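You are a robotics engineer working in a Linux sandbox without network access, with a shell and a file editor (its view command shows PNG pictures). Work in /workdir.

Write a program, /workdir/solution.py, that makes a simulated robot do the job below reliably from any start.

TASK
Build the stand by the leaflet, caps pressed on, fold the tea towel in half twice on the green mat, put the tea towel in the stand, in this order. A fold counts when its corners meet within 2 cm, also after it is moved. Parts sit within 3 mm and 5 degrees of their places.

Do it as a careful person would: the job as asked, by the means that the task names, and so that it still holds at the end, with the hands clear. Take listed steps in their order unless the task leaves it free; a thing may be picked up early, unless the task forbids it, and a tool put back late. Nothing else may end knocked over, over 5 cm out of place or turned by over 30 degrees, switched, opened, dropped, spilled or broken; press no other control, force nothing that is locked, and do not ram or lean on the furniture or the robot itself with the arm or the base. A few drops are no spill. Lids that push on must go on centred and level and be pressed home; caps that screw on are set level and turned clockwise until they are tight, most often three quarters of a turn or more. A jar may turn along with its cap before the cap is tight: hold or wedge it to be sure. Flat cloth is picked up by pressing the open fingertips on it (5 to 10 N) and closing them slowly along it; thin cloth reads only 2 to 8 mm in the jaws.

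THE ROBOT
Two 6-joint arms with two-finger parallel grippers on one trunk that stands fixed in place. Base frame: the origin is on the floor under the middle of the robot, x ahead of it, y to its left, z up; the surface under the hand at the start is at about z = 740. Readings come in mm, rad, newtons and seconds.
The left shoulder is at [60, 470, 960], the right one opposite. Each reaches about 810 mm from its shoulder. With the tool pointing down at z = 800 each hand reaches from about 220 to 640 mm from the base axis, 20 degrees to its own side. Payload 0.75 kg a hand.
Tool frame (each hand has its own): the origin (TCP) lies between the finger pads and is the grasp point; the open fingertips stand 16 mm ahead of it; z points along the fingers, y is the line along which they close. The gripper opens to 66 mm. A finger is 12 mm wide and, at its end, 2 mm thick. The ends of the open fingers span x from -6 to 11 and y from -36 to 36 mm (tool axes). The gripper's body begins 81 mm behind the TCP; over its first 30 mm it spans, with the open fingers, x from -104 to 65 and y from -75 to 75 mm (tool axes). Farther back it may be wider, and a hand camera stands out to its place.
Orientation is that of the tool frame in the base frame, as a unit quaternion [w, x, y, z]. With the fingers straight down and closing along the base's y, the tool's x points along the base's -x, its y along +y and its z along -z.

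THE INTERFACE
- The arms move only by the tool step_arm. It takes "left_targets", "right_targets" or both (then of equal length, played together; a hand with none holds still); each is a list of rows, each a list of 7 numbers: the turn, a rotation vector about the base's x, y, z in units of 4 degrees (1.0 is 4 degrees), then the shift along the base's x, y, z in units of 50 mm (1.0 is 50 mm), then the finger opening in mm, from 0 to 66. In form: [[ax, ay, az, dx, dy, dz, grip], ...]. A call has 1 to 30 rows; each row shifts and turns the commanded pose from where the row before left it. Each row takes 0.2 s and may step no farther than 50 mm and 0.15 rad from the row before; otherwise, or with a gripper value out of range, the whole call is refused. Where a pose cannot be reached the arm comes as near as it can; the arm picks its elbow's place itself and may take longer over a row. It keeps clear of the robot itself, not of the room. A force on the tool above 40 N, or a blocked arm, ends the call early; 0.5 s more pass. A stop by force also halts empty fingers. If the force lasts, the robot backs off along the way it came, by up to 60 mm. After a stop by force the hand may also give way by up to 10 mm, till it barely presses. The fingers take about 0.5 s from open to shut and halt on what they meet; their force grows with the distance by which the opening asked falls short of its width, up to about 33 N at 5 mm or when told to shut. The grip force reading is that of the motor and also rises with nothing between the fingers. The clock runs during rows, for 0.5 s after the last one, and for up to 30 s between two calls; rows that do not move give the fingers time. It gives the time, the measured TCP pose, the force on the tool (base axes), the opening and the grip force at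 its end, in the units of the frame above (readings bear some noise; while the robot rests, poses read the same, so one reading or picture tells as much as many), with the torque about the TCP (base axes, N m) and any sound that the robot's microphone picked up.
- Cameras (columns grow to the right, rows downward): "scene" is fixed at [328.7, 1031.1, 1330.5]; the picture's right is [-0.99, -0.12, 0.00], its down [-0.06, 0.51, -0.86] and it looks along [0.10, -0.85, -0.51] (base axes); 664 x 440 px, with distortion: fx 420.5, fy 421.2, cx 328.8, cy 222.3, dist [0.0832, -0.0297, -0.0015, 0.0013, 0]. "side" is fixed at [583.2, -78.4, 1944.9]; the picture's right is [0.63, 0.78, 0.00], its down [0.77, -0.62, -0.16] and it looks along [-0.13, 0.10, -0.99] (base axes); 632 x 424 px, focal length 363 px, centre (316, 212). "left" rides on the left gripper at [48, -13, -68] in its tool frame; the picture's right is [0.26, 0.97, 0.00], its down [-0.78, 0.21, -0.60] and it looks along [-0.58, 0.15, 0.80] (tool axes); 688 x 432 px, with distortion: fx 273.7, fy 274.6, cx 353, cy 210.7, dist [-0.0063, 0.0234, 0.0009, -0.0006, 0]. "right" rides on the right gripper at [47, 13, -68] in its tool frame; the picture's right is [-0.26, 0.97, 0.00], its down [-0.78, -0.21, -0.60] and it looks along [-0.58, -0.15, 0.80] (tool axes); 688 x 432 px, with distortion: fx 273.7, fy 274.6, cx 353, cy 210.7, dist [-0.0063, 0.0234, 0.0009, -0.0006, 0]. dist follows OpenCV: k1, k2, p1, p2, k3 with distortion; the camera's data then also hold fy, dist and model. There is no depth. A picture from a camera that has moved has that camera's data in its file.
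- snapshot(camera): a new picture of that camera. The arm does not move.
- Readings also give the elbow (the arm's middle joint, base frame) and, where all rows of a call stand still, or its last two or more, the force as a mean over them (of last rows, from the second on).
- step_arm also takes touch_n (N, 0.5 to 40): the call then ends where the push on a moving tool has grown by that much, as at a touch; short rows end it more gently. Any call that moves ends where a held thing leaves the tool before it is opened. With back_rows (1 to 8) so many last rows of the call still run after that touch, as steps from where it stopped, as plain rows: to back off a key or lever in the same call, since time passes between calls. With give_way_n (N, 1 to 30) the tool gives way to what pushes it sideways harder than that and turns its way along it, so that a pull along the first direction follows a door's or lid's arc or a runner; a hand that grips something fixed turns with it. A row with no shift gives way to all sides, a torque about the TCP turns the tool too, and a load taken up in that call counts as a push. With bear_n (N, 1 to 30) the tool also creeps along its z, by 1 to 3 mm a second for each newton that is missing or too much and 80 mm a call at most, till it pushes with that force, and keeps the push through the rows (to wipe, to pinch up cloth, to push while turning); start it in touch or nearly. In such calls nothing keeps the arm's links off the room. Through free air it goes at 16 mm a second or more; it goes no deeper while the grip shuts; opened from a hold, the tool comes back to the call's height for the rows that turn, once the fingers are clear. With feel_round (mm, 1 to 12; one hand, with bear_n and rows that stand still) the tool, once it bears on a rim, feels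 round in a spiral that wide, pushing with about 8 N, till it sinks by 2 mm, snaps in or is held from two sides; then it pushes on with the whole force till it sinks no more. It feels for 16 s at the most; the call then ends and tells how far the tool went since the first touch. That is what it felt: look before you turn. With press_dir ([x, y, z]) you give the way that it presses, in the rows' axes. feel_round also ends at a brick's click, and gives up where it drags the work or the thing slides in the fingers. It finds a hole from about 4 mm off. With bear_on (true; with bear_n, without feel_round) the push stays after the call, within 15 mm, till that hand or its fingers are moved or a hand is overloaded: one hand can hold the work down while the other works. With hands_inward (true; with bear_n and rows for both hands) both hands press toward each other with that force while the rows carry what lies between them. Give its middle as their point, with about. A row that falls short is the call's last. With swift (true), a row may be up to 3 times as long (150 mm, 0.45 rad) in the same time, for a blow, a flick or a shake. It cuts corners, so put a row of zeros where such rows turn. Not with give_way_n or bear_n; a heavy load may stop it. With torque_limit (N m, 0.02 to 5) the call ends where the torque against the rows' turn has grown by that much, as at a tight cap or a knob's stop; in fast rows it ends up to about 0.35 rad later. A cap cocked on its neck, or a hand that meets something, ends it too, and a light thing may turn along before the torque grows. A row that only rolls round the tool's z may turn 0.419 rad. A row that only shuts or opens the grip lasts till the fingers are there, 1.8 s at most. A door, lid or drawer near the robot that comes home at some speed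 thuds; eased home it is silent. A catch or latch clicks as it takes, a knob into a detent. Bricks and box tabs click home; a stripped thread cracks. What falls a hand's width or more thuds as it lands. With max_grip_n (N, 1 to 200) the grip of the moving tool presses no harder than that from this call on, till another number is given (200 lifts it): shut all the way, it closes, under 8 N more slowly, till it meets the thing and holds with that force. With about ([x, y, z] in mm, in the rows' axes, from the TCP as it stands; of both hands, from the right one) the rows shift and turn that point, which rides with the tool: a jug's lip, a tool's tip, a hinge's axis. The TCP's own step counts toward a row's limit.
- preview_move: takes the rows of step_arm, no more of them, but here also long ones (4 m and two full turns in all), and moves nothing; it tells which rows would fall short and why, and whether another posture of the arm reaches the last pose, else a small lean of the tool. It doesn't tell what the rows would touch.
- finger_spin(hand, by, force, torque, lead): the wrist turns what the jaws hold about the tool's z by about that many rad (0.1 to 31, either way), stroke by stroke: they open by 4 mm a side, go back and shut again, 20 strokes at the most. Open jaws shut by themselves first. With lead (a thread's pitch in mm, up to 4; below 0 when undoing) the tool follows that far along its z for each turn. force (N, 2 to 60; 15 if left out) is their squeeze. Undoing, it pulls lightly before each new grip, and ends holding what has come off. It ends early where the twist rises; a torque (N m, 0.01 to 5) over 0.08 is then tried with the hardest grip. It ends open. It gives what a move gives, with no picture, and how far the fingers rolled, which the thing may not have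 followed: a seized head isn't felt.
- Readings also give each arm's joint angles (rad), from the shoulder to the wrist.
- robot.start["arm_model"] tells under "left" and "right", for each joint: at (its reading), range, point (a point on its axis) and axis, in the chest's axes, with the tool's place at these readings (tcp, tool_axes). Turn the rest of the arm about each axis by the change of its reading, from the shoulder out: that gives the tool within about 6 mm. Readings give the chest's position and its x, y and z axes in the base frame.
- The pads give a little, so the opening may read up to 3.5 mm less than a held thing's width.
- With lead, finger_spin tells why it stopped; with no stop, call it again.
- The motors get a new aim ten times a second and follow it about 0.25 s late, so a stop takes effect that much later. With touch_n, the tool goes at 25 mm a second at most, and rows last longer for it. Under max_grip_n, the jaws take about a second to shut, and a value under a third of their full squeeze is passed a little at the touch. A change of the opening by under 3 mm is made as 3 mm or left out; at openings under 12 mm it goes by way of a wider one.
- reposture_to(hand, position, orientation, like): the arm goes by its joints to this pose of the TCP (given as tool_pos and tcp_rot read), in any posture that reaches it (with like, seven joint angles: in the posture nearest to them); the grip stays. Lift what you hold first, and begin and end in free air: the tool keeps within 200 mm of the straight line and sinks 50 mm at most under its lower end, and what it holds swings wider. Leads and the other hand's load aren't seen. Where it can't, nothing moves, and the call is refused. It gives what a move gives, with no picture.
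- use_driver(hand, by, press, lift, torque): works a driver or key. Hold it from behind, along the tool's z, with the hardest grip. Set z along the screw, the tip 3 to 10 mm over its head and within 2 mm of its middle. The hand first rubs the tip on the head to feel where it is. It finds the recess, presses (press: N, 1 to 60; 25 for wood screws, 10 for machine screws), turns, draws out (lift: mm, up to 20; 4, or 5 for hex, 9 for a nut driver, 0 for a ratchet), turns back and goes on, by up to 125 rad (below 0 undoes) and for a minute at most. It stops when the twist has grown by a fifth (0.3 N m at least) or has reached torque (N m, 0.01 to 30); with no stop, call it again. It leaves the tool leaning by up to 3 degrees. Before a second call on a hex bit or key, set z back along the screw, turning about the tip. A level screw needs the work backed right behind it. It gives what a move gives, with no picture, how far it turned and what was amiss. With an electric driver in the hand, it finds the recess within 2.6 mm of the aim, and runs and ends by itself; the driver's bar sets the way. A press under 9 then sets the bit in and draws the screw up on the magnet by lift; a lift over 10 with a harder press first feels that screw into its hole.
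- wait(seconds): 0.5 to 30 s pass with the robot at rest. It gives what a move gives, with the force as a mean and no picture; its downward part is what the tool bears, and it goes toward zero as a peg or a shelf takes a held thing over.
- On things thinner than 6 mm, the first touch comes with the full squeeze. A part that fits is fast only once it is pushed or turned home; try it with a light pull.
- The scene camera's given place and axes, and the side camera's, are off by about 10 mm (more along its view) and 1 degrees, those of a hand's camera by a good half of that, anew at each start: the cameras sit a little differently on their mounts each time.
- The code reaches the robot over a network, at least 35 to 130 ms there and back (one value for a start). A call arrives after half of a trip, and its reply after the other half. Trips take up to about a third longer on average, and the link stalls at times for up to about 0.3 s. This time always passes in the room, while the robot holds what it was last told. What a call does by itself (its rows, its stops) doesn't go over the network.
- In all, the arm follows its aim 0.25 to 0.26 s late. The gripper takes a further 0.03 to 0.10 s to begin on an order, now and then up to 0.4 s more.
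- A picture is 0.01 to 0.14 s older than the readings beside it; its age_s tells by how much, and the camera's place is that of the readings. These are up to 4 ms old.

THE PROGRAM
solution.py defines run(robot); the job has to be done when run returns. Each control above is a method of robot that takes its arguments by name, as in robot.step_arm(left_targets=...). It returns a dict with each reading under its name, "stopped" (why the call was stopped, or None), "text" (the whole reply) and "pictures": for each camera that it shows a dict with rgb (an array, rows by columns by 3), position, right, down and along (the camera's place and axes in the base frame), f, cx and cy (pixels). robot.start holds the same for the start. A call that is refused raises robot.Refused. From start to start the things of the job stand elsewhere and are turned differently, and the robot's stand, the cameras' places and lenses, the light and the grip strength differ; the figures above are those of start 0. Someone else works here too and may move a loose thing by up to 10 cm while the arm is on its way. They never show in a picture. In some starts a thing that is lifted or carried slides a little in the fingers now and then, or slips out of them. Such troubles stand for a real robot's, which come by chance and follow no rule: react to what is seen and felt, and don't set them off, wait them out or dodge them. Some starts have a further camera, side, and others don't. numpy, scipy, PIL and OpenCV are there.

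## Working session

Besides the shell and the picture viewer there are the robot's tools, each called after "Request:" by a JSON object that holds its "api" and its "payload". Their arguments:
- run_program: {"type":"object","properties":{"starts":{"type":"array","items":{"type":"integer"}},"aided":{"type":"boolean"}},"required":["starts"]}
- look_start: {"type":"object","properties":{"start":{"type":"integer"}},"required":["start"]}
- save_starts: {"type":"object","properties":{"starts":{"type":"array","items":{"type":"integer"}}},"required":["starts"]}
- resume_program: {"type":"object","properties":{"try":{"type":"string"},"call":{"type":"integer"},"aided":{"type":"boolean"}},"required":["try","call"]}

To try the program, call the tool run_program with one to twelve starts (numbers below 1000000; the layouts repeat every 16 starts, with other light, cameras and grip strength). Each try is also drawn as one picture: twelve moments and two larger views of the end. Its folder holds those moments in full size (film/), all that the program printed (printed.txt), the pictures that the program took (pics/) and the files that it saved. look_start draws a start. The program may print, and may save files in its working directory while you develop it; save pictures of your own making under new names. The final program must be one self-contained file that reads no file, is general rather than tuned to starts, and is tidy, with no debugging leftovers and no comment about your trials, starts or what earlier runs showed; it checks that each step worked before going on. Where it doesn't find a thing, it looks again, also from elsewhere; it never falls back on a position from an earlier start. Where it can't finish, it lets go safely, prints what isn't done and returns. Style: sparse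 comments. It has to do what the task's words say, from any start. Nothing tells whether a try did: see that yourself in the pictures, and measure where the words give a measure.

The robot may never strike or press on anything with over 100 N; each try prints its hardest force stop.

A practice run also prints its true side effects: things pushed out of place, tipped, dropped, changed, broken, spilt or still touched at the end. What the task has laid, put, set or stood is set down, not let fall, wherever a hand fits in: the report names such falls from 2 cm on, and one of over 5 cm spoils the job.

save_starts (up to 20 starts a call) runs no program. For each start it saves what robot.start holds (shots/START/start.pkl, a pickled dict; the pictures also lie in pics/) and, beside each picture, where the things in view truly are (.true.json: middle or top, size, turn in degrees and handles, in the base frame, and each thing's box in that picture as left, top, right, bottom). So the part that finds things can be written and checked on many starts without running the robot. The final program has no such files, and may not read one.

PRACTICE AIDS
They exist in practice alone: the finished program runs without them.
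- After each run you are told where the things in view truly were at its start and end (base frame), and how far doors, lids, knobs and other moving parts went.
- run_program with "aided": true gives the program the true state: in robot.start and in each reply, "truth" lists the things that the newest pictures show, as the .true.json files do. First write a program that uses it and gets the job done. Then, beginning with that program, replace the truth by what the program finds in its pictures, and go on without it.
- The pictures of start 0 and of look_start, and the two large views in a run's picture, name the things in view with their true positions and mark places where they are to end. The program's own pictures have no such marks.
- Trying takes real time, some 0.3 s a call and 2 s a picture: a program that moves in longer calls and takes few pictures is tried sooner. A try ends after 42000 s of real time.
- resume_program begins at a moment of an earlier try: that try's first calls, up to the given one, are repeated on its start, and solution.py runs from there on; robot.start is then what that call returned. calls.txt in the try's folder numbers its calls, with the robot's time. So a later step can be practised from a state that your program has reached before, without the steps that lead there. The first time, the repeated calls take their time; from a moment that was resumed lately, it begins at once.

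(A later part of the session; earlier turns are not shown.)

```bash
cd /workdir && cat src/e_find.py dev/devtools.py dev/e29.py
```

```text
# ---------------------------------------------------------------- the parts and how they are found

SLAT_WIDTH, SLAT_HEIGHT, HOLE, HOLE_INSET = 18.0, 11.0, 4.85, 10.0
BASE, TRAY = TABLE + 12.0, TABLE + 9.0
DOWEL_X, DOWEL_Y, DOWEL, RED_TOP, WOOD_TOP = 130.0, 100.0, 3.95, 55.0, 67.0
CAP_HEIGHT, SIGN_TOP, SLATS_TOP = 19.0, 53.0, 44.0
MAT, TOWEL, STRIP, FOLDED = np.array([[170.0, 240.0], [140.0, 200.0], [70.0, 200.0], [70.0, 100.0]])
HALF_TURN = frame(axes=rz(np.pi))


class Bar:
    """A kind of slat. Its frame lies in the middle of its underside, with x along it."""

    def __init__(self, name, colour, length, sign=()):
        self.name, self.colour, self.length = name, colour, length
        self.span = length - 2 * HOLE_INSET
        self.block = np.array([[-length / 2, -SLAT_WIDTH / 2, 0], [length / 2, SLAT_WIDTH / 2, SLAT_HEIGHT]])
        self.holes = np.array([[side * self.span / 2, 0, SLAT_HEIGHT] for side in (-1, 1)])
        self.shape = Shape([self.block, *sign], rings=[(*hole, HOLE) for hole in self.holes])


LONG, SHORT = Bar('long slat', WOOD, 280.0), Bar('short slat', TEAL, 220.0)
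BOARD = Bar('price board', DARK, 220.0, [[[-80, -3.8, SLAT_HEIGHT], [80, 3.8, SIGN_TOP]]])


def discs(*profile):
    return np.concatenate([ring(0, 0, z, radius, np.arange(28) * np.pi / 14)[0] for z, radius in profile])


# The cap's frame lies in its middle, with z toward its head; the stub's lies in the top of a red dowel.
CAP = [discs((-9.5, 11), (4, 11)), discs((4, 11), (6.5, 12), (8.5, 11.3), (9.5, 9.3))]
STUB = [discs((SLATS_TOP - RED_TOP, DOWEL), (-1, DOWEL), (0, DOWEL - 0.8))]


def stand_shape(screens=()):
    """The stand's frame lies in the middle of the base's top, with x toward the wooden dowels."""
    rods = [(x, y, 0, WOOD_TOP if x > 0 else RED_TOP, DOWEL) for x in (-DOWEL_X, DOWEL_X) for y in (-DOWEL_Y, DOWEL_Y)]
    return Shape([[[-143, -113, -12], [143, 113, 0]]], rods, screens=screens)


def share_of(colour, points, shots):
    """Which share of the points has that colour, going by the pictures that see them."""
    seen = np.array([shot.colour_at(points) for shot in shots])
    return (seen == colour).sum(0).sum(-1) / np.maximum((seen > 0).sum(0).sum(-1), 1)


def best_rectangle(chart, merits, half_x, half_y, band, step):
    """The level pose (height zero) of the rectangle with the most merit just inside it and the least just outside.

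    Also gives the share of its outline that the merits bear out.
    """
    reach = int((np.hypot(half_x, half_y) + band) / chart.cell)
    x, y = np.meshgrid(*[np.arange(-reach, reach + 1) * chart.cell] * 2)
    peaks = []
    for turn in rad(np.arange(-90, 90, step)):
        c, s = np.cos(turn), np.sin(turn)
        out = np.maximum(np.abs(c * x + s * y) - half_x, np.abs(c * y - s * x) - half_y)
        mask = (-np.clip(2 * out / chart.cell, -1, 1) * (np.abs(out) < band)).astype(np.float32)
        merit = cv2.filter2D(merits.astype(np.float32), -1, mask, borderType=cv2.BORDER_CONSTANT) / np.abs(mask).sum()
        peaks.append((merit.max(), turn, chart.place(np.unravel_index(merit.argmax(), merit.shape)[::-1])))
    share, turn, spot = max(peaks, key=lambda peak: peak[0])
    return frame(at_height(spot, 0), rz(turn)), share


def find_holes(shot, chart, z):
    """Dark spots in wood or teal: (colour, place)."""
    holes, turns = [], np.arange(8) * np.pi / 4
    green = lookup(shot.smooth[..., 1] * shot.clear, chart.pixels(shot, z))
    around = np.sort([np.roll(green, (6.8 / chart.cell * toward(turn)[:2]).round().astype(int), (1, 0))
                      for turn in turns], axis=0)
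    depth = cv2.GaussianBlur(green, (0, 0), 2.2 / chart.cell) / (around[1:4].mean(0) + 1)
    lowest = (depth == cv2.erode(depth, np.ones((11, 11)))) & (depth < 0.9) & (around[0] > 0)
    for spot in chart.place(np.argwhere(lowest)[:, ::-1]):
        rim = shot.colour_at(ring(*spot, z, 7.0, turns)[0])
        if shot.colour_at([[*spot, z]])[0] not in (UNSEEN, RED):
            holes += [(colour, at_height(spot, z)) for colour in (WOOD, TEAL) if (rim == colour).sum() >= 5]
    return holes


def slat_guesses(shot, bar, holes):
    """Poses in which the bar might lie, going by two of the holes, or by one and the edges that run from it."""
    eye, line = shot.camera[:3, 3], np.linspace(12, bar.span - 40, 30)[:, None]
    for first, second in itertools.combinations(holes, 2):
        scale = bar.span / norm(second - first)
        middle = eye + scale * ((first + second) / 2 - eye) - SLAT_HEIGHT * UP
        if -8 < middle[2] - TABLE < 35 and share_of(bar.colour, first + line * unit(second - first), [shot]) > 0.6:
            yield frame(middle, rz(bearing(second - first)))
    axes = np.array([rz(turn) for turn in rad(np.arange(0, 360, 0.5))])
    for spot in holes:
        lanes = [spot + line * axes[:, None, :, 0] + side * axes[:, None, :, 1] for side in (-13, -5, 5, 13)]
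        shades = [lookup(shot.smooth * shot.clear[..., None], shot.project(lane)) for lane in lanes]
        seen = np.min(shades, axis=(0, 3)) > 0
        steps = [np.minimum(norm(a - b, axis=2) / (norm(a + b, axis=2) + 1), 0.08) for a, b in (shades[:2], shades[2:])]
        filled = np.minimum(share_of(bar.colour, lanes[1], [shot]), share_of(bar.colour, lanes[2], [shot]))
        best = (filled + (seen * sum(steps)).sum(1) / (seen.sum(1) + 3)).argmax()
        for level in (TABLE, TRAY) if filled[best] > 0.7 else ():
            hole = eye + (spot - eye) * (level + SLAT_HEIGHT - eye[2]) / (spot[2] - eye[2])
            yield frame(hole + bar.span / 2 * axes[best, :, 0] - SLAT_HEIGHT * UP, axes[best])


def find_slats(shots, low, high):
    """The slats that lie flat in a region: (bar, pose, merit), best first. One end may be covered."""
    chart, found = Chart(low, high, 1.0), []
    every = {shot: find_holes(shot, chart, TRAY + 7) for shot in shots}
    marks = {shot: shot.project([spot for _, spot in holes]) for shot, holes in every.items() if holes}
    for shot, holes in every.items():
        for bar in (LONG, SHORT):
            spine, spread = np.linspace(*bar.holes, 30), np.array([2, 2, 2, 0.1, 0.5, 1])
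            for guess in slat_guesses(shot, bar, [spot for colour, spot in holes if colour == bar.colour]):
                pose, support = fit(bar.shape, guess, [shot], spread)
                if support > 0.5 and len(shots) > 1:
                    pose, support = fit(bar.shape, pose, shots, spread)
                colours = np.array([other.colour_at(apply(pose, spine)) for other in shots])
                if support > 0.5 and (colours == bar.colour).any(0).sum() > 10:
                    matched = sum(any(norm(pixels - other.project(hole), axis=1).min() < 4 for other, pixels in marks.items())
                                  for hole in apply(pose, bar.holes))
                    found.append((bar, pose, support * np.sqrt(np.mean(colours.any(0))) * (0.6 + 0.2 * matched)))
    slats = []
    for bar, pose, merit in sorted(found, key=lambda slat: -slat[2]):
        if not any(lies_along(bar, pose, other, 14 if merit > 0.7 else 24) for _, other, _ in slats):
            slats.append((bar, pose, merit))
    return slats


def lies_along(bar, pose, other, within):
    ends = apply(inverse(other) @ pose, bar.holes)
    return abs(ends[:, 1].mean()) < within and abs(ends[:, 0].mean()) < bar.span / 2 and np.ptp(ends[:, 1]) < 50


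def find_board(shot, near):
    """The price board standing within reach of a pose, and its merit. Its lettering faces its own y."""
    grey = shot.smooth.max(2)
    dark = (grey < 0.42 * np.percentile(grey[shot.clear > 0], 90)) & (shot.colours == DARK)
    merits = (2.0 * cv2.morphologyEx(dark.astype(np.uint8), cv2.MORPH_CLOSE, np.ones((9, 9))) - 1) * shot.clear
    chart = Chart(near[:2, 3] - 250, near[:2, 3] + 250, 2.0)
    level = raised(best_rectangle(chart, lookup(merits, chart.pixels(shot, near[2, 3] + 15)), 108, 14, 14, 1.0)[0], near[2, 3])
    options = []
    for across in range(-15, 16, 3):
        pose = search(BOARD.shape, level @ frame([0, across, 0]), [shot], np.array([6, 1.5, 0, 0, 0, 1.5]), 1500)
        options.append(fit(BOARD.shape, pose, [shot], np.array([2, 2, 2, 0.1, 0.3, 1])))
    pose, support = max(options, key=lambda option: (merits * shot.cover(BOARD.shape.corners, option[0])).sum())
    side = np.sign(apply(inverse(pose), shot.camera[:3, 3])[1])
    face = apply(pose, [[x, 3.8 * side, z] for x in range(-70, 70, 2) for z in range(22, 44, 2)])
    shades = lookup(grey, shot.project(face))
    lettered = np.mean(shades > 1.6 * np.percentile(shades, 25)) > 0.06
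    say('   board', pose[:3, 3], support, float(np.mean(shades > 1.6 * np.percentile(shades, 25))))  #dev
    filled = merits[shot.cover(BOARD.shape.corners, pose) > 0].mean()
    return pose if lettered == (side > 0) else pose @ HALF_TURN, support * (filled > 0.6)


def squared(held):
    """The pose in the hand that the pads give a bar: midway between them and parallel to them."""
    along, across = unit(held[:3, 0] * [1, 0, 1]), np.sign(held[1, 1]) * np.array([0, 1, 0])
    return frame(held[:3, 3] * [1, 0, 1], np.c_[along, across, np.cross(along, across)])


def pivoted(held, angle):
    pads = np.array([1.0, 0.0, 11.0])
    return frame(pads, ry(angle)) @ shifted(held, -pads)


def pivot_in_hand(shot, bar, held):
    """How far a held bar has turned between the pads, going by its far hole or the edges of its sign."""
    if bar is BOARD:
        pose, _ = fit(bar.shape, shot.tool @ held, [shot], np.array([0.01, 0.1, 0.01, 0.01, 5, 0.01]))
        say('      pivot', float(deg(turn_of(inverse(shot.tool) @ pose @ inverse(held))[1])), _)  #dev
        return turn_of(inverse(shot.tool) @ pose @ inverse(held))[1]
    angles = rad(np.arange(-10, 10, 0.04))
    line = [[-np.sign(held[0, 0]) * (bar.span / 2 + x), y, SLAT_HEIGHT] for x in range(-9, 10) for y in (-1.5, 0, 1.5)]
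    pixels = shot.project([apply(shot.tool @ pivoted(held, angle), line) for angle in angles])
    shades = lookup(shot.smooth[..., 1], pixels).reshape(len(angles), -1, 3).mean(2) + 5
    depth = shades[:, 5:14].mean(1) / np.minimum(shades[:, :4].mean(1), shades[:, 15:].mean(1))
    say('      pivot', float(deg(angles[depth.argmin()])), float(depth.min()))  #dev
    return angles[depth.argmin()]


def find_stand(shots, low, high):
    """The stand's rough pose, and whether its red dowels are where that puts them."""
    chart = Chart(low, high, 3.0)
    colours = chart.colours(shots, BASE)
    pale = np.select([colours == PALE, (colours == WOOD) | (colours == GREEN) | (colours == RED)], [1, -1], 0)
    pose, shape = raised(best_rectangle(chart, pale, 143, 113, 20, 2.0)[0], BASE), stand_shape()
    pose = search(shape, pose, shots, np.array([6, 6, 0, 0, 0, 2]))
    pose, _ = fit(shape, pose, shots, np.array([3, 3, 2, 0.2, 0.2, 1]))
    shafts = [[-DOWEL_X, y, z] for y in (-DOWEL_Y, DOWEL_Y) for z in range(10, 54, 3)]
    pose = max((pose, pose @ HALF_TURN), key=lambda option: share_of(RED, apply(option, shafts), shots))
    return pose, share_of(RED, apply(pose, shafts), shots)


def solid_red(red, scale):
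    """The parts of a red mask, at scale pixels to the mm, that are as broad as a cap; printed lines are not."""
    _, labels, stats, _ = cv2.connectedComponentsWithStats((~red).astype(np.uint8), connectivity=4)
    filled = (red | (stats[labels, cv2.CC_STAT_AREA] < 80 * scale ** 2)).astype(np.uint8)
    size = int(8 * scale) * 2 + 1
    core = cv2.morphologyEx(filled, cv2.MORPH_OPEN, cv2.getStructuringElement(cv2.MORPH_ELLIPSE, (size, size)))
    return filled & cv2.dilate(core, np.ones((int(scale) * 2 + 1,) * 2))


def find_caps(shots, low, high):
    """Rough places of the red blobs of a cap's size."""
    level, chart, caps = TRAY + 8, Chart(low, high, 1.0), []
    for shot in shots:
        colours = lookup(shot.colours, chart.pixels(shot, level), cv2.INTER_NEAREST)
        _, _, stats, middles = cv2.connectedComponentsWithStats(solid_red(colours == RED, 1.0))
        for area, spot in zip(stats[1:, cv2.CC_STAT_AREA], chart.place(middles[1:])):
            if area < 1400:
                caps.append((norm(spot - shot.camera[:2, 3]), at_height(spot, level)))
    kept = []
    for _, spot in sorted(caps, key=lambda cap: cap[0]):
        if all(norm(spot - other) > 22 for other in kept):
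            kept.append(spot)
    return kept


def red_near(shot, centre, reach):
    return (shot.colours == RED) & (shot.cover([discs((-reach, reach), (reach, reach))], frame(centre)) > 0)


def match(solids, pose, shots, blobs, steps):
    """Moves pose along x, y, z and about z until its outlines best cover the blobs; returns it and the overlap."""
    def overlap(pose):
        masks = [shot.cover(solids, pose) & shot.clear for shot in shots]
        both = sum(cv2.countNonZero(mask & blob) for mask, blob in zip(masks, blobs))
        return both / max(sum(map(cv2.countNonZero, masks + blobs)) - both, 1)

    blobs, best = [blob.astype(np.uint8) for blob in blobs], -1.0
    moves = [move for move in np.r_[np.diag(steps), -np.diag(steps)] if move.any()]
    for share in (1, 0.5, 0.25, 0.1, 0.05):
        for _ in range(12):
            options = [frame(pose[:3, 3] + share * move[:3], rz(rad(share * move[3])) @ pose[:3, :3]) for move in moves]
            score, option = max(((overlap(option), option) for option in [pose] + options), key=lambda pair: pair[0])
            if score <= best:
                break
            best, pose = score, option
    return pose, best


def cap_pose(shots, spot):
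    """The pose of the cap at spot, upright, on its side or on its head, and how well it fits."""
    blobs = [solid_red(red_near(shot, spot, 26), shot.lens[0, 0] / norm(spot - shot.camera[:3, 3])) for shot in shots]
    pose, overlap = match(CAP, frame(spot), shots, blobs, [3, 3, 3, 0])
    options = [match(CAP, frame(pose[:3, 3], axes), shots, blobs, [1, 1, 1, turn])
               for axes, turn in [(rx(np.pi), 0)] + [(rz(rad(turn)) @ ry(rad(86)), 15) for turn in range(0, 360, 60)]]
    other = max(options, key=lambda option: option[1])
    say('   cap', pose[:3, 3], overlap, np.array([option[1] for option in options]))  #dev
    return other if other[1] > overlap + 0.015 else (pose, overlap)


def find_mat(shots):
    chart = Chart((200, -520), (780, 460), 4.0)
    colours = chart.colours(shots, TABLE)
    return raised(best_rectangle(chart, 1.0 * (colours == GREEN) - (colours == WOOD), *MAT, 20, 2.0)[0], CLOTH)


class ClothView:
    """Tells cloth from what it lies on in some pictures. Poses of cloth are level."""

    def __init__(self, shots, mat):
        self.shots, self.mat = shots, mat

    def merits(self, chart):
        colours = chart.colours(self.shots, CLOTH)
        local = apply(inverse(self.mat), np.stack([chart.x, chart.y, 0 * chart.x], -1))
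        on_mat = (np.abs(local[..., :2]) < MAT - 6).all(-1)
        cloth = np.isin(colours, (PALE, RED)) | on_mat & np.isin(colours, (WOOD, DARK))
        return np.select([cloth, colours == UNSEEN], [1, 0], -1).astype(np.float32)

    def whole(self, half):
        """The rectangle of cloth with these half sizes, x pointing away from the robot, and how well it fits."""
        chart = Chart((150, -480), (780, 460), 3.0)
        pose, share = best_rectangle(chart, self.merits(chart), *half, 24, 2.0)
        return raised(pose, CLOTH), share

    def corner(self, guess, side, legs, reach, turns=12):
        """The corner near guess, where the edge that x points out of meets the one on the given side, and how clear it is.

        legs are the lengths of the two edges to go by.
        """
        size = max(legs) + 1.5 * reach + 10
        chart, peaks = Chart(guess[:2, 3] - size, guess[:2, 3] + size, 1.0), []
        merits = self.merits(chart)
        x, y = np.meshgrid(*[np.arange(-leg - reach - 6, reach + 7) for leg in legs[::-1]], indexing='ij')
        spots, near = np.stack([x + 0.5, side * (y + 0.5), 0 * x], -1), np.maximum(np.abs(x), np.abs(y)) <= reach
        for turn in rad(np.arange(-turns, turns + 1, 1.5)):
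            pose = guess @ frame(axes=rz(turn))
            seen = lookup(merits, chart.cells(apply(pose, spots - [0.5, side * 0.5, 0])), cv2.INTER_NEAREST)
            shares = []
            for axis, leg in enumerate(legs):
                steps = np.mean([(np.roll(seen, k, axis) > 0) & (np.roll(seen, -1 - k, axis) < 0) for k in range(5)], axis=0)
                total = np.cumsum(steps, 1 - axis)
                shares.append((total - np.roll(total, leg, 1 - axis)) / leg)
            merit = np.sqrt(np.maximum(shares[0] * shares[1], 0)) * near
            peaks.append((merit.max(), pose @ frame(spots.reshape(-1, 3)[merit.argmax()])))
        share, pose = max(peaks, key=lambda peak: peak[0])
        return pose, share
def load_cal(rig, run):
    with open(f'/workdir/runs/{run}/log.pkl', 'rb') as f:
        while True:
            try: e = pickle.load(f)
            except Exception: break
            if e[0] == 'shot':
                arm = getattr(rig, e[3]); arm.errors = e[5]; arm.mount = e[6]
    for arm in rig.arms: arm.goal = arm.pose

def watch(rig, arm, target, heading, distance, tilt):
    rig.travel(arm, view_pose(arm, target, heading, distance, 10, tilt), opening=66)
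    rig.watcher = arm.name

def peek(rig, tag, cams=('scene',)):
    cams = ([rig.watcher] if getattr(rig, 'watcher', None) else []) + list(cams)
    for c in cams:
        r = rig.robot.snapshot(camera=c); rig.calls += 1
        keep('peek', tag, c, r['pictures'][c]['rgb'])
    rig.truth = r.get('truth')
    for t in rig.truth or []:
        if t['name'] == 'tea towel':
            c = np.array(t['own_corners'])
            f = lambda v: str(np.round(v).astype(int).tolist()).replace(' ', '')
            say('PEEK', rig.calls, tag, f(c), 'gaps', f(c[3] - c[0]), f(c[2] - c[1]), *(['second', f(c[0] - c[1]), f(c[3] - c[2]), 'worst', round(max(norm(a - b) for a in c for b in c))] if norm(c[0] - c[1]) < 100 else []))
            return np.array(t['own_corners'])

def rest_pose(arm):
    return tool_pose(arm.shoulder + [260, 0, 40], 0)

def resumed(robot, s, cal):
    now = robot.start
    class R:
        start = pickle.load(open(f'/workdir/shots/{s}/start.pkl', 'rb'))
    rig = Rig(R); rig.robot = robot
    rig.note(robot.wait(seconds=0.5)); load_cal(rig, cal)
    for arm in rig.arms:
        arm.aim = arm.read.copy()
        arm.grip = 0 if arm.opening < 12 else min(66, arm.opening)
    return rig

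def run_number():
    import os
    return int(os.path.basename(os.getcwd()).split('_')[0])

def log_of(run):
    out = []
    with open(f'/workdir/runs/{run}/log.pkl', 'rb') as f:
        while True:
            try: out.append(pickle.load(f))
            except Exception: return out

def resumed_job(cls, robot, runs, built=None):
    """runs: the chain of runs; the first holds the calibration."""
    class R:
        start = pickle.load(open(f'/workdir/shots/{int(runs[0].split("start")[1]) % 16}/start.pkl', 'rb'))
    job = cls(R); job.robot = robot
    job.note(robot.wait(seconds=0.5)); load_cal(job, runs[0])
    E = log_of(runs[0])
    for arm in job.arms:
        arm.aim = arm.read.copy(); arm.grip = 0 if arm.opening < 25 else min(66, arm.opening)
        o, arm.opening = arm.opening, 66
        balance(arm, [Shot(e[4], arm) for e in E if e[0] == 'shot' and e[2] == 'cal' and e[3] == arm.name], MIDDLE); arm.opening = o
    E = [e for run in runs for e in log_of(run) if e[0] == 'stand' and (built is None or e[3] <= built)]
    job.stand, job.built = E[-1][2], LEAFLET[:E[-1][3]]
    job.board = raised(job.stand @ frame([0, -190, 0]), TABLE - BASE)
    for arm in job.arms: job.resync(arm, raised(arm.pose, 5))
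    return job

def resumed_cloth(cls, robot, run):
    class R:
        start = pickle.load(open(f'/workdir/shots/{int(run.split("start")[1]) % 16}/start.pkl', 'rb'))
    job = cls(R); job.robot = robot
    job.note(robot.wait(seconds=0.5)); load_cal(job, run)
    E = [e for e in log_of(run) if e[0] == 'shot']
    now = {arm: arm.opening for arm in job.arms}
    for arm in job.arms: arm.opening = 66
    get = lambda tag: [Shot(e[4], getattr(job, e[3])) for e in E if e[2] == tag]
    for arm in job.arms: balance(arm, get('cal'), MIDDLE)
    job.mat = find_mat(get('cal'))
    job.stand, _ = find_stand([s for s in get('survey') if s.arm is job.right][:2], *RIGHT_SIDE)
    for arm in job.arms:
        arm.opening = now[arm]
        arm.aim = arm.read.copy(); arm.grip = 0 if arm.opening < 25 else min(66, arm.opening)
        job.resync(arm, raised(arm.pose, 5))
    return job
SOURCES = {12: '044_start12', 5: '044_start5', 9: '045_start9', 2: '045_start2', 7: '045_start7'}
VARIANTS = {}
def source():
    import os
    return SOURCES[int(os.path.basename(os.getcwd()).split('start')[1].split('_')[0])]
def run(robot):
    try:
        P.update(VARIANTS.get(run_number(), {})); say(P)
        job = resumed_cloth(Folder, robot, source())
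        edge = [e for e in log_of(source()) if e[0] == 'edge'][-1][1]
        peek(job, 'start')
        end, side = job.fold_across(edge)
        job.look(job.right, apply(end, [-80, 0, 0]), 0.5, 300, 13, 25, 'folded'); job.rest(job.right)
        say('FOLD2 done', job.calls); keep('end', end, side)
    except Exception:
        say(traceback.format_exc())
```

View /workdir/start0/pics/000_side.png

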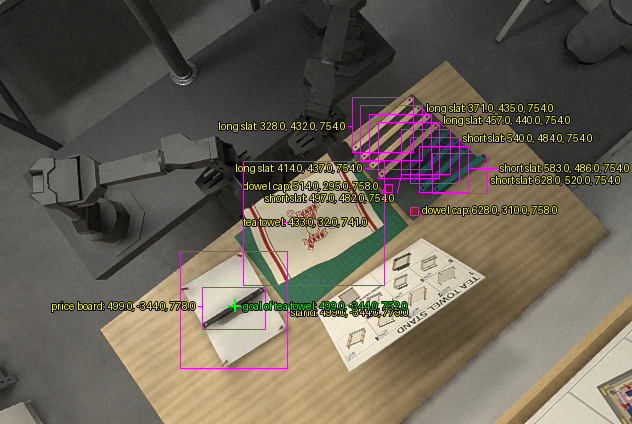

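```bash
cd /workdir/dev && cat t30.py lg.sh t34.py t28.py; ./lg.sh "PEEK|SCOOP|pinned|FOLD2|FAR|END" 064 057 | cut -c1-260; cat ../shots/9/pics/*side*.true.json 2>/dev/null | head -80; ls ../shots/9 ../shots/9/pics
```

```text
from lib import *
# scene peeks cropped round the mat, plus hand shots with given tags
r=sys.argv[1]; skip=sys.argv[2].split(',') if len(sys.argv)>2 else []
P,L=peeks(r); g=P[0].astype(int); m=(g[...,1]>1.3*g[...,0])&(g[...,1]>1.15*g[...,2])&(g[...,1]>40); y,x=np.median(np.argwhere(m),0).astype(int)
x=int(np.clip(x,150,P[0].shape[1]-150)); y=int(np.clip(y,150,P[0].shape[0]-80))
ims=[cv2.resize(p[y-150:y+80,x-150:x+150],None,fx=1.25,fy=1.25,interpolation=cv2.INTER_CUBIC) for p,l in zip(P,L) if l not in skip]; lab=[l for l in L if l not in skip]
for s in shots(r,tint=False):
    if len(sys.argv)>3 and s.tag in sys.argv[3].split(','): ims.append(s.rgb[:287,165:540]); lab.append(s.tag+' '+s.arm.name)
grid(ims,cols=4,labels=lab)
#!/bin/bash
pat=$1; shift
for r in "$@"; do for d in /workdir/runs/${r}*; do echo "== $(basename $d)"; grep -E "$pat|Error|Trouble|STOP" $d/log.txt | cut -c1-200; done; done
from lib import *
ims=[];lab=[]
for r in sys.argv[2:]:
    for s in shots(r,tint=False):
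        if s.tag in sys.argv[1].split(','): ims.append(s.rgb[:287,110:600]); lab.append(r+' '+s.tag+' '+s.arm.name)
grid(ims,cols=3,labels=lab)
from lib import *
tags=sys.argv[1].split(','); ims=[];lab=[]
for r in sys.argv[2:]:
    E=records(r,'peek')
    for t in tags:
        Q=[e for e in E if e[1]==t and e[2]!='scene']
        if Q: ims.append(cv2.resize(Q[-1][3][0:190,230:480],None,fx=1.5,fy=1.5,interpolation=cv2.INTER_CUBIC))
        else: ims.append(np.zeros((10,10,3),np.uint8))
        lab.append(r+' '+t)
grid(ims,cols=len(tags),labels=lab)
== 064_start12
PEEK 4 start [[446,184,743],[456,-215,741],[460,-214,742],[451,179,743]] gaps [5,-5,0] [4,1,1]
PEEK 12 turned [[660,69,743],[392,-213,741],[394,-215,743],[660,61,743]] gaps [0,-8,0] [2,-2,2]
END right [ 387.41 -221.4   741.  ] [ 281.84 -139.13  741.  ] 133.84 -127.93 0.84
PEEK 15 end [[660,69,743],[392,-213,741],[394,-215,743],[660,61,743]] gaps [0,-8,0] [2,-2,2]
SCOOP [10.1  -6.1  -6.5  18.7  -3.59 -4.73  0.33] [  3.    -1.3   -7.2   12.6  -14.27 -10.07   1.52]
PEEK 25 scooped [[642,65,743],[416,-176,741],[420,-178,743],[639,55,743]] gaps [-3,-10,0] [4,-2,2]
PEEK 28 lifted [[525,-66,743],[385,-217,975],[389,-220,990],[522,-76,743]] gaps [-3,-10,0] [4,-3,15]
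PEEK 33 far [[524,-66,743],[411,-183,860],[415,-186,875],[521,-76,743]] gaps [-3,-10,0] [4,-3,15]
FAR [527.47 -73.76 741.  ] 3.0 0.81 [202.55 -86.63   0.  ]
PEEK 37 far [[524,-66,743],[474,-140,787],[478,-143,802],[521,-76,743]] gaps [-3,-10,0] [4,-3,15] second [50,74,-44] [43,67,-59] worst 107
FAR [522.36 -73.1  741.  ] 1.5 0.81 [199.94 -82.2    0.  ]
   pinned [-55.68  57.61  13.64   0.07] [-56.57 -47.16  12.46  -3.74]
PEEK 39 laid [[523,-66,743],[488,-109,752],[491,-113,767],[520,-75,743]] gaps [-3,-9,0] [3,-4,15] second [35,43,-9] [29,38,-24] worst 62
PEEK 44 half [[524,-67,744],[498,-103,763],[522,-76,756],[520,-75,743]] gaps [-4,-8,-1] [24,27,-7] second [26,36,-19] [-2,1,-13] worst 48
PEEK 48 opened [[532,-26,744],[518,-66,764],[534,-34,756],[532,-35,743]] gaps [0,-9,-1] [16,32,-8] second [14,40,-20] [-2,-1,-13] worst 47
PEEK 52 fold2 [[532,-26,743],[519,-65,762],[533,-34,755],[531,-35,743]] gaps [-1,-9,0] [14,31,-7] second [13,39,-19] [-2,-1,-12] worst 45
FOLD2 [[44.0, 20.0, 2.0], [5.0, 8.0, 21.0], [38.0, 15.0, 14.0], [36.0, 16.0, 2.0]]
FOLD2 done 55
== 057_start9
PEEK 4 start [[483,217,741],[465,-183,741],[467,-184,743],[479,209,743]] gaps [-4,-8,2] [2,-1,2]
PEEK 13 turned [[408,207,741],[651,-71,741],[658,-66,742],[403,198,743]] gaps [-5,-9,2] [7,5,1]
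END left [402.81 205.53 741.  ] 125.0 0.68
PEEK 16 end [[408,207,741],[651,-71,741],[658,-66,742],[403,198,743]] gaps [-5,-9,2] [7,5,1]
PEEK 23 onend [[410,207,741],[651,-71,741],[657,-65,742],[405,199,745]] gaps [-5,-8,4] [6,6,1]
SCOOP [ 2.4  -4.8   5.4  16.2   1.94  1.02  0.91] [ 3.3   0.6   7.1   5.7  -7.34 11.02  3.01]
PEEK 26 scooped [[424,187,757],[643,-71,741],[648,-66,742],[418,181,757]] gaps [-6,-6,0] [5,5,1]
PEEK 29 lifted [[402,214,1017],[529,57,741],[535,62,742],[396,208,1017]] gaps [-6,-6,0] [6,5,1]
PEEK 34 far [[427,179,903],[529,57,741],[535,63,742],[421,174,902]] gaps [-6,-5,-1] [6,6,1]
FAR [537.42  58.23 741.  ] 6.0 0.8 [197.87  91.78   0.  ]
PEEK 38 far [[499,110,801],[529,57,741],[535,63,742],[494,104,801]] gaps [-5,-6,0] [6,6,1] second [-30,53,60] [-41,41,59] worst 85
FAR [531.73  56.21 741.  ] 9.0 0.88 [196.26  85.95   0.  ]
   pinned [-25.33  47.53  11.07  16.72] [-27.43 -53.33   8.31   0.28]
PEEK 41 laid [[517,80,758],[527,59,741],[533,61,742],[511,75,762]] gaps [-6,-5,4] [6,2,1] second [-10,21,17] [-22,14,20] worst 33
PEEK 44 opened [[529,68,756],[531,52,741],[537,53,742],[529,52,746]] gaps [0,-16,-10] [6,1,1] second [-2,16,15] [-8,-1,4] worst 22
PEEK 48 fold2 [[533,58,747],[531,53,741],[537,55,743],[529,52,745]] gaps [-4,-6,-2] [6,2,2] second [2,5,6] [-8,-3,2] worst 9
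FOLD2 [[-0.0, 2.0, 6.0], [2.0, -3.0, 0.0], [5.0, 3.0, 2.0], [1.0, -5.0, 4.0]]
FOLD2 done 51
{"time_s": 0.0, "things": [{"name": "stand", "centre": [501.0, -383.0, 779.0], "size": [226.0, 286.0, 79.0], "yaw": -77.0, "tilt": 0, "foot_top_z": [740.0, 819.0], "box": [360, 63, 493, 192]}, {"name": "long slat", "centre": [338.0, 394.0, 754.0], "size": [280.0, 18.0, 11.0], "yaw": -93.0, "tilt": 0, "foot_top_z": [749.0, 760.0], "box": [158, 328, 240, 385]}, {"name": "long slat", "centre": [381.0, 392.0, 754.0], "size": [280.0, 18.0, 11.0], "yaw": -93.0, "tilt": 0, "foot_top_z": [749.0, 760.0], "box": [150, 303, 246, 368]}, {"name": "long slat", "centre": [423.0, 390.0, 754.0], "size": [280.0, 18.0, 11.0], "yaw": -93.0, "tilt": 0, "foot_top_z": [749.0, 760.0], "box": [142, 283, 249, 352]}, {"name": "long slat", "centre": [466.0, 388.0, 754.0], "size": [280.0, 18.0, 11.0], "yaw": -93.0, "tilt": 0, "foot_top_z": [749.0, 760.0], "box": [134, 268, 241, 336]}, {"name": "short slat", "centre": [511.0, 426.0, 754.0], "size": [220.0, 18.0, 11.0], "yaw": -93.0, "tilt": 0, "foot_top_z": [749.0, 760.0], "box": [123, 269, 208, 323]}, {"name": "short slat", "centre": [754.0, 363.0, 745.0], "size": [220.0, 18.0, 11.0], "yaw": 103.0, "tilt": 0, "foot_top_z": [740.0, 751.0], "box": [108, 173, 176, 237]}, {"name": "short slat", "centre": [596.0, 421.0, 754.0], "size": [220.0, 18.0, 11.0], "yaw": -93.0, "tilt": 0, "foot_top_z": [749.0, 760.0], "box": [108, 240, 192, 292]}, {"name": "short slat", "centre": [639.0, 419.0, 754.0], "size": [220.0, 18.0, 11.0], "yaw": -93.0, "tilt": 0, "foot_top_z": [749.0, 760.0], "box": [101, 226, 185, 277]}, {"name": "price board", "centre": [501.0, -383.0, 778.0], "size": [220.0, 18.0, 53.0], "yaw": -77.0, "tilt": 0, "foot_top_z": [752.0, 805.0], "box": [399, 100,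 451, 158]}, {"name": "dowel cap", "centre": [548.0, 357.0, 758.0], "size": [24.0, 24.0, 19.0], "yaw": 177.0, "tilt": 0, "foot_top_z": [749.0, 768.0], "box": [177, 261, 188, 271]}, {"name": "dowel cap", "centre": [642.0, 241.0, 758.0], "size": [24.0, 24.0, 19.0], "yaw": -170.0, "tilt": 0, "foot_top_z": [749.0, 768.0], "box": [199, 206, 209, 217]}, {"name": "tea towel", "centre": [525.0, -4.0, 741.0], "corners": [[364.0, 190.0, 741.0], [401.0, -208.0, 741.0], [677.0, -194.0, 741.0], [640.0, 206.0, 741.0]], "top_z": 742.0, "own_corners": [[364.0, 190.0, 741.0], [401.0, -208.0, 741.0], [677.0, -194.0, 741.0], [640.0, 206.0, 741.0]], "lies_open": 1.0, "box": [217, 119, 398, 291]}, {"name": "green mat", "top": [485.0, -20.0, 740.0], "size": [480.0, 340.0], "yaw": -90.0}, {"name": "stand", "top": [501.0, -383.0, 752.0], "size": [180.0, 240.0], "yaw": -77.0}, {"name": "slat board", "centre": [488.0, 387.0, 744.0], "size": [320.0, 330.0, 9.0], "yaw": -93.0, "tilt": 0, "foot_top_z": [740.0, 749.0], "box": [98, 207, 276, 392]}]}../shots/9:
pics
start.pkl

../shots/9/pics:
000_left.json
000_left.png
000_left.true.json
000_right.json
000_right.png
000_right.true.json
000_scene.json
000_scene.png
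000_scene.true.json
000_side.json
000_side.png
000_side.true.json
```

View /workdir/view/a.png

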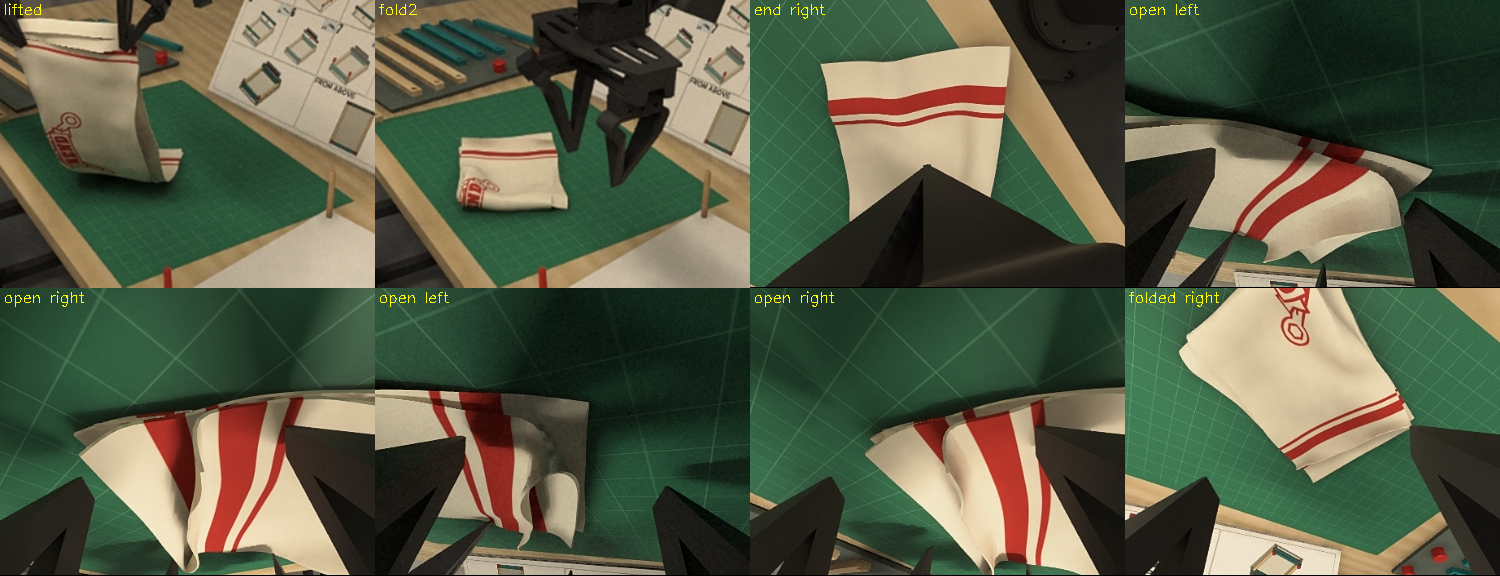

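```bash
cd /workdir && cp src/h_towel.py dev/h_towel_064.py
python3 - <<'E'
import re
s=open('src/h_towel.py').read()
i=s.index("        pitches = {lead: rad(P['pitch2l'])")
new='''        pitches = {lead: rad(P['pitch2l']), rear: rad(P['pitch2'])}
        hem, aside = P['hem2'], half - P['aside2']

        def heading(arm, at):
            return bearing(at[:, 0]) - arm.side * np.pi / 2

        def both(at, *stops):
            """Each stop: how far the grips are from at, and their height."""
            return {arm: [over(arm, apply(at, [x, arm.side * (aside + P['taut2']), height]), heading(arm, at), pitches[arm])
                          for x, height in stops] for arm in self.arms}

        self.scoop({arm: (apply(near, [0, arm.side * aside, 0]), heading(arm, near), pitch) for arm, pitch in pitches.items()},
                   near[:3, 0], P['scoop2'], 2)
        pitches = dict.fromkeys(self.arms, rad(31))
        self.move_together(both(near, (hem + 40, 120), (hem + 70, 300)), speed=100)
        peek(self, 'lifted')  #dev
        end = frame([self.mat[0, 3] - 135, 0, CLOTH])
        self.move_together(both(end, (0, 365)), speed=80)
        peek(self, 'hang')  #dev
        self.move_together(both(end, (0, 335), (40, 300), (115, 285), (150, 200)), speed=80)
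        peek(self, 'dragged')  #dev
        for stops in ((140, 130),), ((115, 80), (95, 55)):
            self.move_together(both(end, *stops), speed=80)
            view = self.cloth([self.shoot(arm, 'far') for arm in self.arms])
            corner, share = view.corner(end @ frame([0, side * half, 0]) @ HALF_TURN, -side, (100, 25), 45)
            c = peek(self, 'far'); say('FAR', corner[:3, 3], float(deg(bearing(-corner[:, 0]))), float(share))  #dev
            if share > 0.45:
                end = corner @ HALF_TURN @ frame([0, -side * half, 0])
        self.move_together(both(end, (hem + 8, 25), (hem, P['drop2'])), speed=60)
        say('   pinned', *[np.r_[apply(inverse(end), tips(arm)), deg(np.arcsin(arm.pose[2, 1]))] for arm in self.arms]); peek(self, 'laid')  #dev
        self.follow(both(end, (hem - P['open2'] / 2, P['drop2'])), speed=30, grips=dict.fromkeys(self.arms, P['open2']))
        self.send({arm: [arm.aim] * 2 for arm in self.arms})
        for arm in self.arms: self.shoot(arm, 'open')  #dev
        peek(self, 'opened')  #dev
        self.move_together({arm: [raised(arm.pose, 15), leaned(arm, shifted(arm.goal, -110 * arm.goal[:3, 2]))] for arm in self.arms}, speed=80)
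        for arm in self.arms:
            self.rest(arm)
        c = peek(self, 'fold2'); say('FOLD2', *([] if c is None else [apply(inverse(corner), c).round().tolist()]))  #dev
        return end, side
'''
s=s[:i]+new
s=s.replace("drop2=10","drop2=6").replace("taut2=8","taut2=5")
open('src/h_towel.py','w').write(s)
s=open('dev/e29.py').read().replace("apply(end, [-80, 0, 0]), 0.5, 300, 13, 25","apply(end, [60, 0, 0]), 0.9, 300, 13, 25")
open('dev/e29.py','w').write(s)
E
python3 dev/build.py dev/devtools.py dev/e29.py
```

```text
(no output)
```

Request:
{"api": "resume_program", "payload": {"try": "044_start12", "call": 144, "aided": true}}

```text
start 12: the program ran to its end; ended at 320 s after 57 calls; force stops 0; side effects: none; picture: runs/065_start12/film.png
truly, at the start (base frame, mm): stand middle [481.0, -457.0, 779.0], turned -79.0 degrees; long slat middle [315.0, 302.0, 745.0], turned 96.0 degrees; long slat middle [391.0, 348.0, 754.0], turned -82.0 degrees; long slat middle [434.0, 354.0, 754.0], turned -82.0 degrees; long slat middle [476.0, 360.0, 754.0], turned -82.0 degrees; short slat middle [513.0, 406.0, 754.0], turned -82.0 degrees; short slat middle [555.0, 412.0, 754.0], turned -82.0 degrees; short slat middle [597.0, 418.0, 754.0], turned -82.0 degrees; short slat middle [680.0, 393.0, 751.0], turned -69.0 degrees; price board middle [481.0, -457.0, 778.0], turned -79.0 degrees; dowel cap middle [575.0, 238.0, 758.0], turned -51.0 degrees; dowel cap middle [651.0, 239.0, 758.0], turned 46.0 degrees; tea towel middle [481.0, -37.0, 741.0], its own corners [[408.0, 201.0, 757.0], [288.0, -178.0, 741.0], [550.0, -270.0, 741.0], [668.0, 111.0, 741.0]], 100% lying open; green mat top [485.0, -70.0, 740.0], turned -90.0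 degrees; stand top [481.0, -457.0, 752.0], turned -79.0 degrees; slat board middle [497.0, 363.0, 744.0], turned -82.0 degrees
truly, at the end (base frame, mm): stand middle [481.0, -457.0, 779.0], turned -79.0 degrees; long slat middle [315.0, 302.0, 745.0], turned 96.0 degrees; long slat middle [391.0, 348.0, 754.0], turned -82.0 degrees; long slat middle [434.0, 354.0, 754.0], turned -82.0 degrees; long slat middle [476.0, 360.0, 754.0], turned -82.0 degrees; short slat middle [513.0, 406.0, 754.0], turned -82.0 degrees; short slat middle [555.0, 412.0, 754.0], turned -82.0 degrees; short slat middle [597.0, 418.0, 754.0], turned -82.0 degrees; short slat middle [680.0, 393.0, 751.0], turned -69.0 degrees; price board middle [514.0, -644.0, 766.0], turned -169.0 degrees; dowel cap middle [575.0, 238.0, 758.0], turned -51.0 degrees; dowel cap middle [651.0, 239.0, 758.0], turned 46.0 degrees; tea towel middle [432.0, -3.0, 746.0], its own corners [[319.0, -41.0, 741.0], [365.0, -74.0, 742.0], [363.0, -74.0, 742.0], [355.0, -71.0, 741.0]], 27% lying open; green mat top [485.0, -70.0, 740.0], turned -90.0 degrees; stand top [481.0, -457.0, 752.0], turned -79.0 degrees; slat board middle [497.0, 363.0, 744.0], turned -82.0 degrees
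```

```bash
cd /workdir/dev && ./lg.sh "PEEK|SCOOP|pinned|FOLD2|FAR|lifted" 065 | cut -c1-260; python3 t30.py 065_start12 start,end,turned far,open,folded
```

```text
== 065_start12
PEEK 4 start [[446,184,743],[456,-215,741],[460,-214,742],[451,179,743]] gaps [5,-5,0] [4,1,1]
PEEK 12 turned [[660,71,743],[394,-214,741],[396,-216,743],[659,62,743]] gaps [-1,-9,0] [2,-2,2]
PEEK 15 end [[660,71,743],[394,-214,741],[396,-216,743],[659,62,743]] gaps [-1,-9,0] [2,-2,2]
SCOOP [ 7.   -7.   -6.4  18.7  -3.72 -4.23  0.4 ] [  4.9   -1.5   -7.7   12.4  -11.97  -8.84   1.76]
PEEK 28 scooped [[642,65,743],[418,-175,742],[421,-178,756],[639,55,743]] gaps [-3,-10,0] [3,-3,14]
   lifted 3.2 2.3
PEEK 31 lifted [[555,-36,744],[465,-113,1038],[467,-117,1051],[551,-45,743]] gaps [-4,-9,-1] [2,-4,13]
PEEK 33 hang [[350,-38,742],[346,-57,1104],[346,-61,1117],[346,-74,759]] gaps [-4,-36,17] [0,-4,13]
PEEK 35 dragged [[339,-43,741],[495,-55,938],[495,-59,951],[354,-72,743]] gaps [15,-29,2] [0,-4,13]
PEEK 39 far [[339,-43,741],[485,-55,869],[485,-59,882],[354,-72,743]] gaps [15,-29,2] [0,-4,13]
FAR [316.47 -68.17 741.  ] -1.5 0.55
PEEK 43 far [[339,-43,741],[413,-61,796],[413,-65,809],[354,-72,743]] gaps [15,-29,2] [0,-4,13] second [-74,18,-55] [-59,-7,-66] worst 103
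FAR [317.97 -82.67 741.  ] -0.0 0.62
   pinned [54.17 50.88  9.36 -0.29] [ 54.24 -51.59   9.63  -0.03]
PEEK 45 laid [[339,-43,741],[377,-74,747],[377,-78,760],[354,-72,743]] gaps [15,-29,2] [0,-4,13] second [-38,31,-6] [-23,6,-17] worst 55
PEEK 50 opened [[319,-41,741],[365,-74,741],[363,-74,742],[355,-71,741]] gaps [36,-30,0] [-2,0,1] second [-46,33,0] [-8,3,-1] worst 57
PEEK 54 fold2 [[319,-41,741],[365,-74,742],[363,-74,742],[355,-71,741]] gaps [36,-30,0] [-2,0,0] second [-46,33,-1] [-8,3,-1] worst 57
FOLD2 [[-1.0, -42.0, 0.0], [-47.0, -9.0, 1.0], [-45.0, -9.0, 1.0], [-37.0, -12.0, 0.0]]
FOLD2 done 57
```

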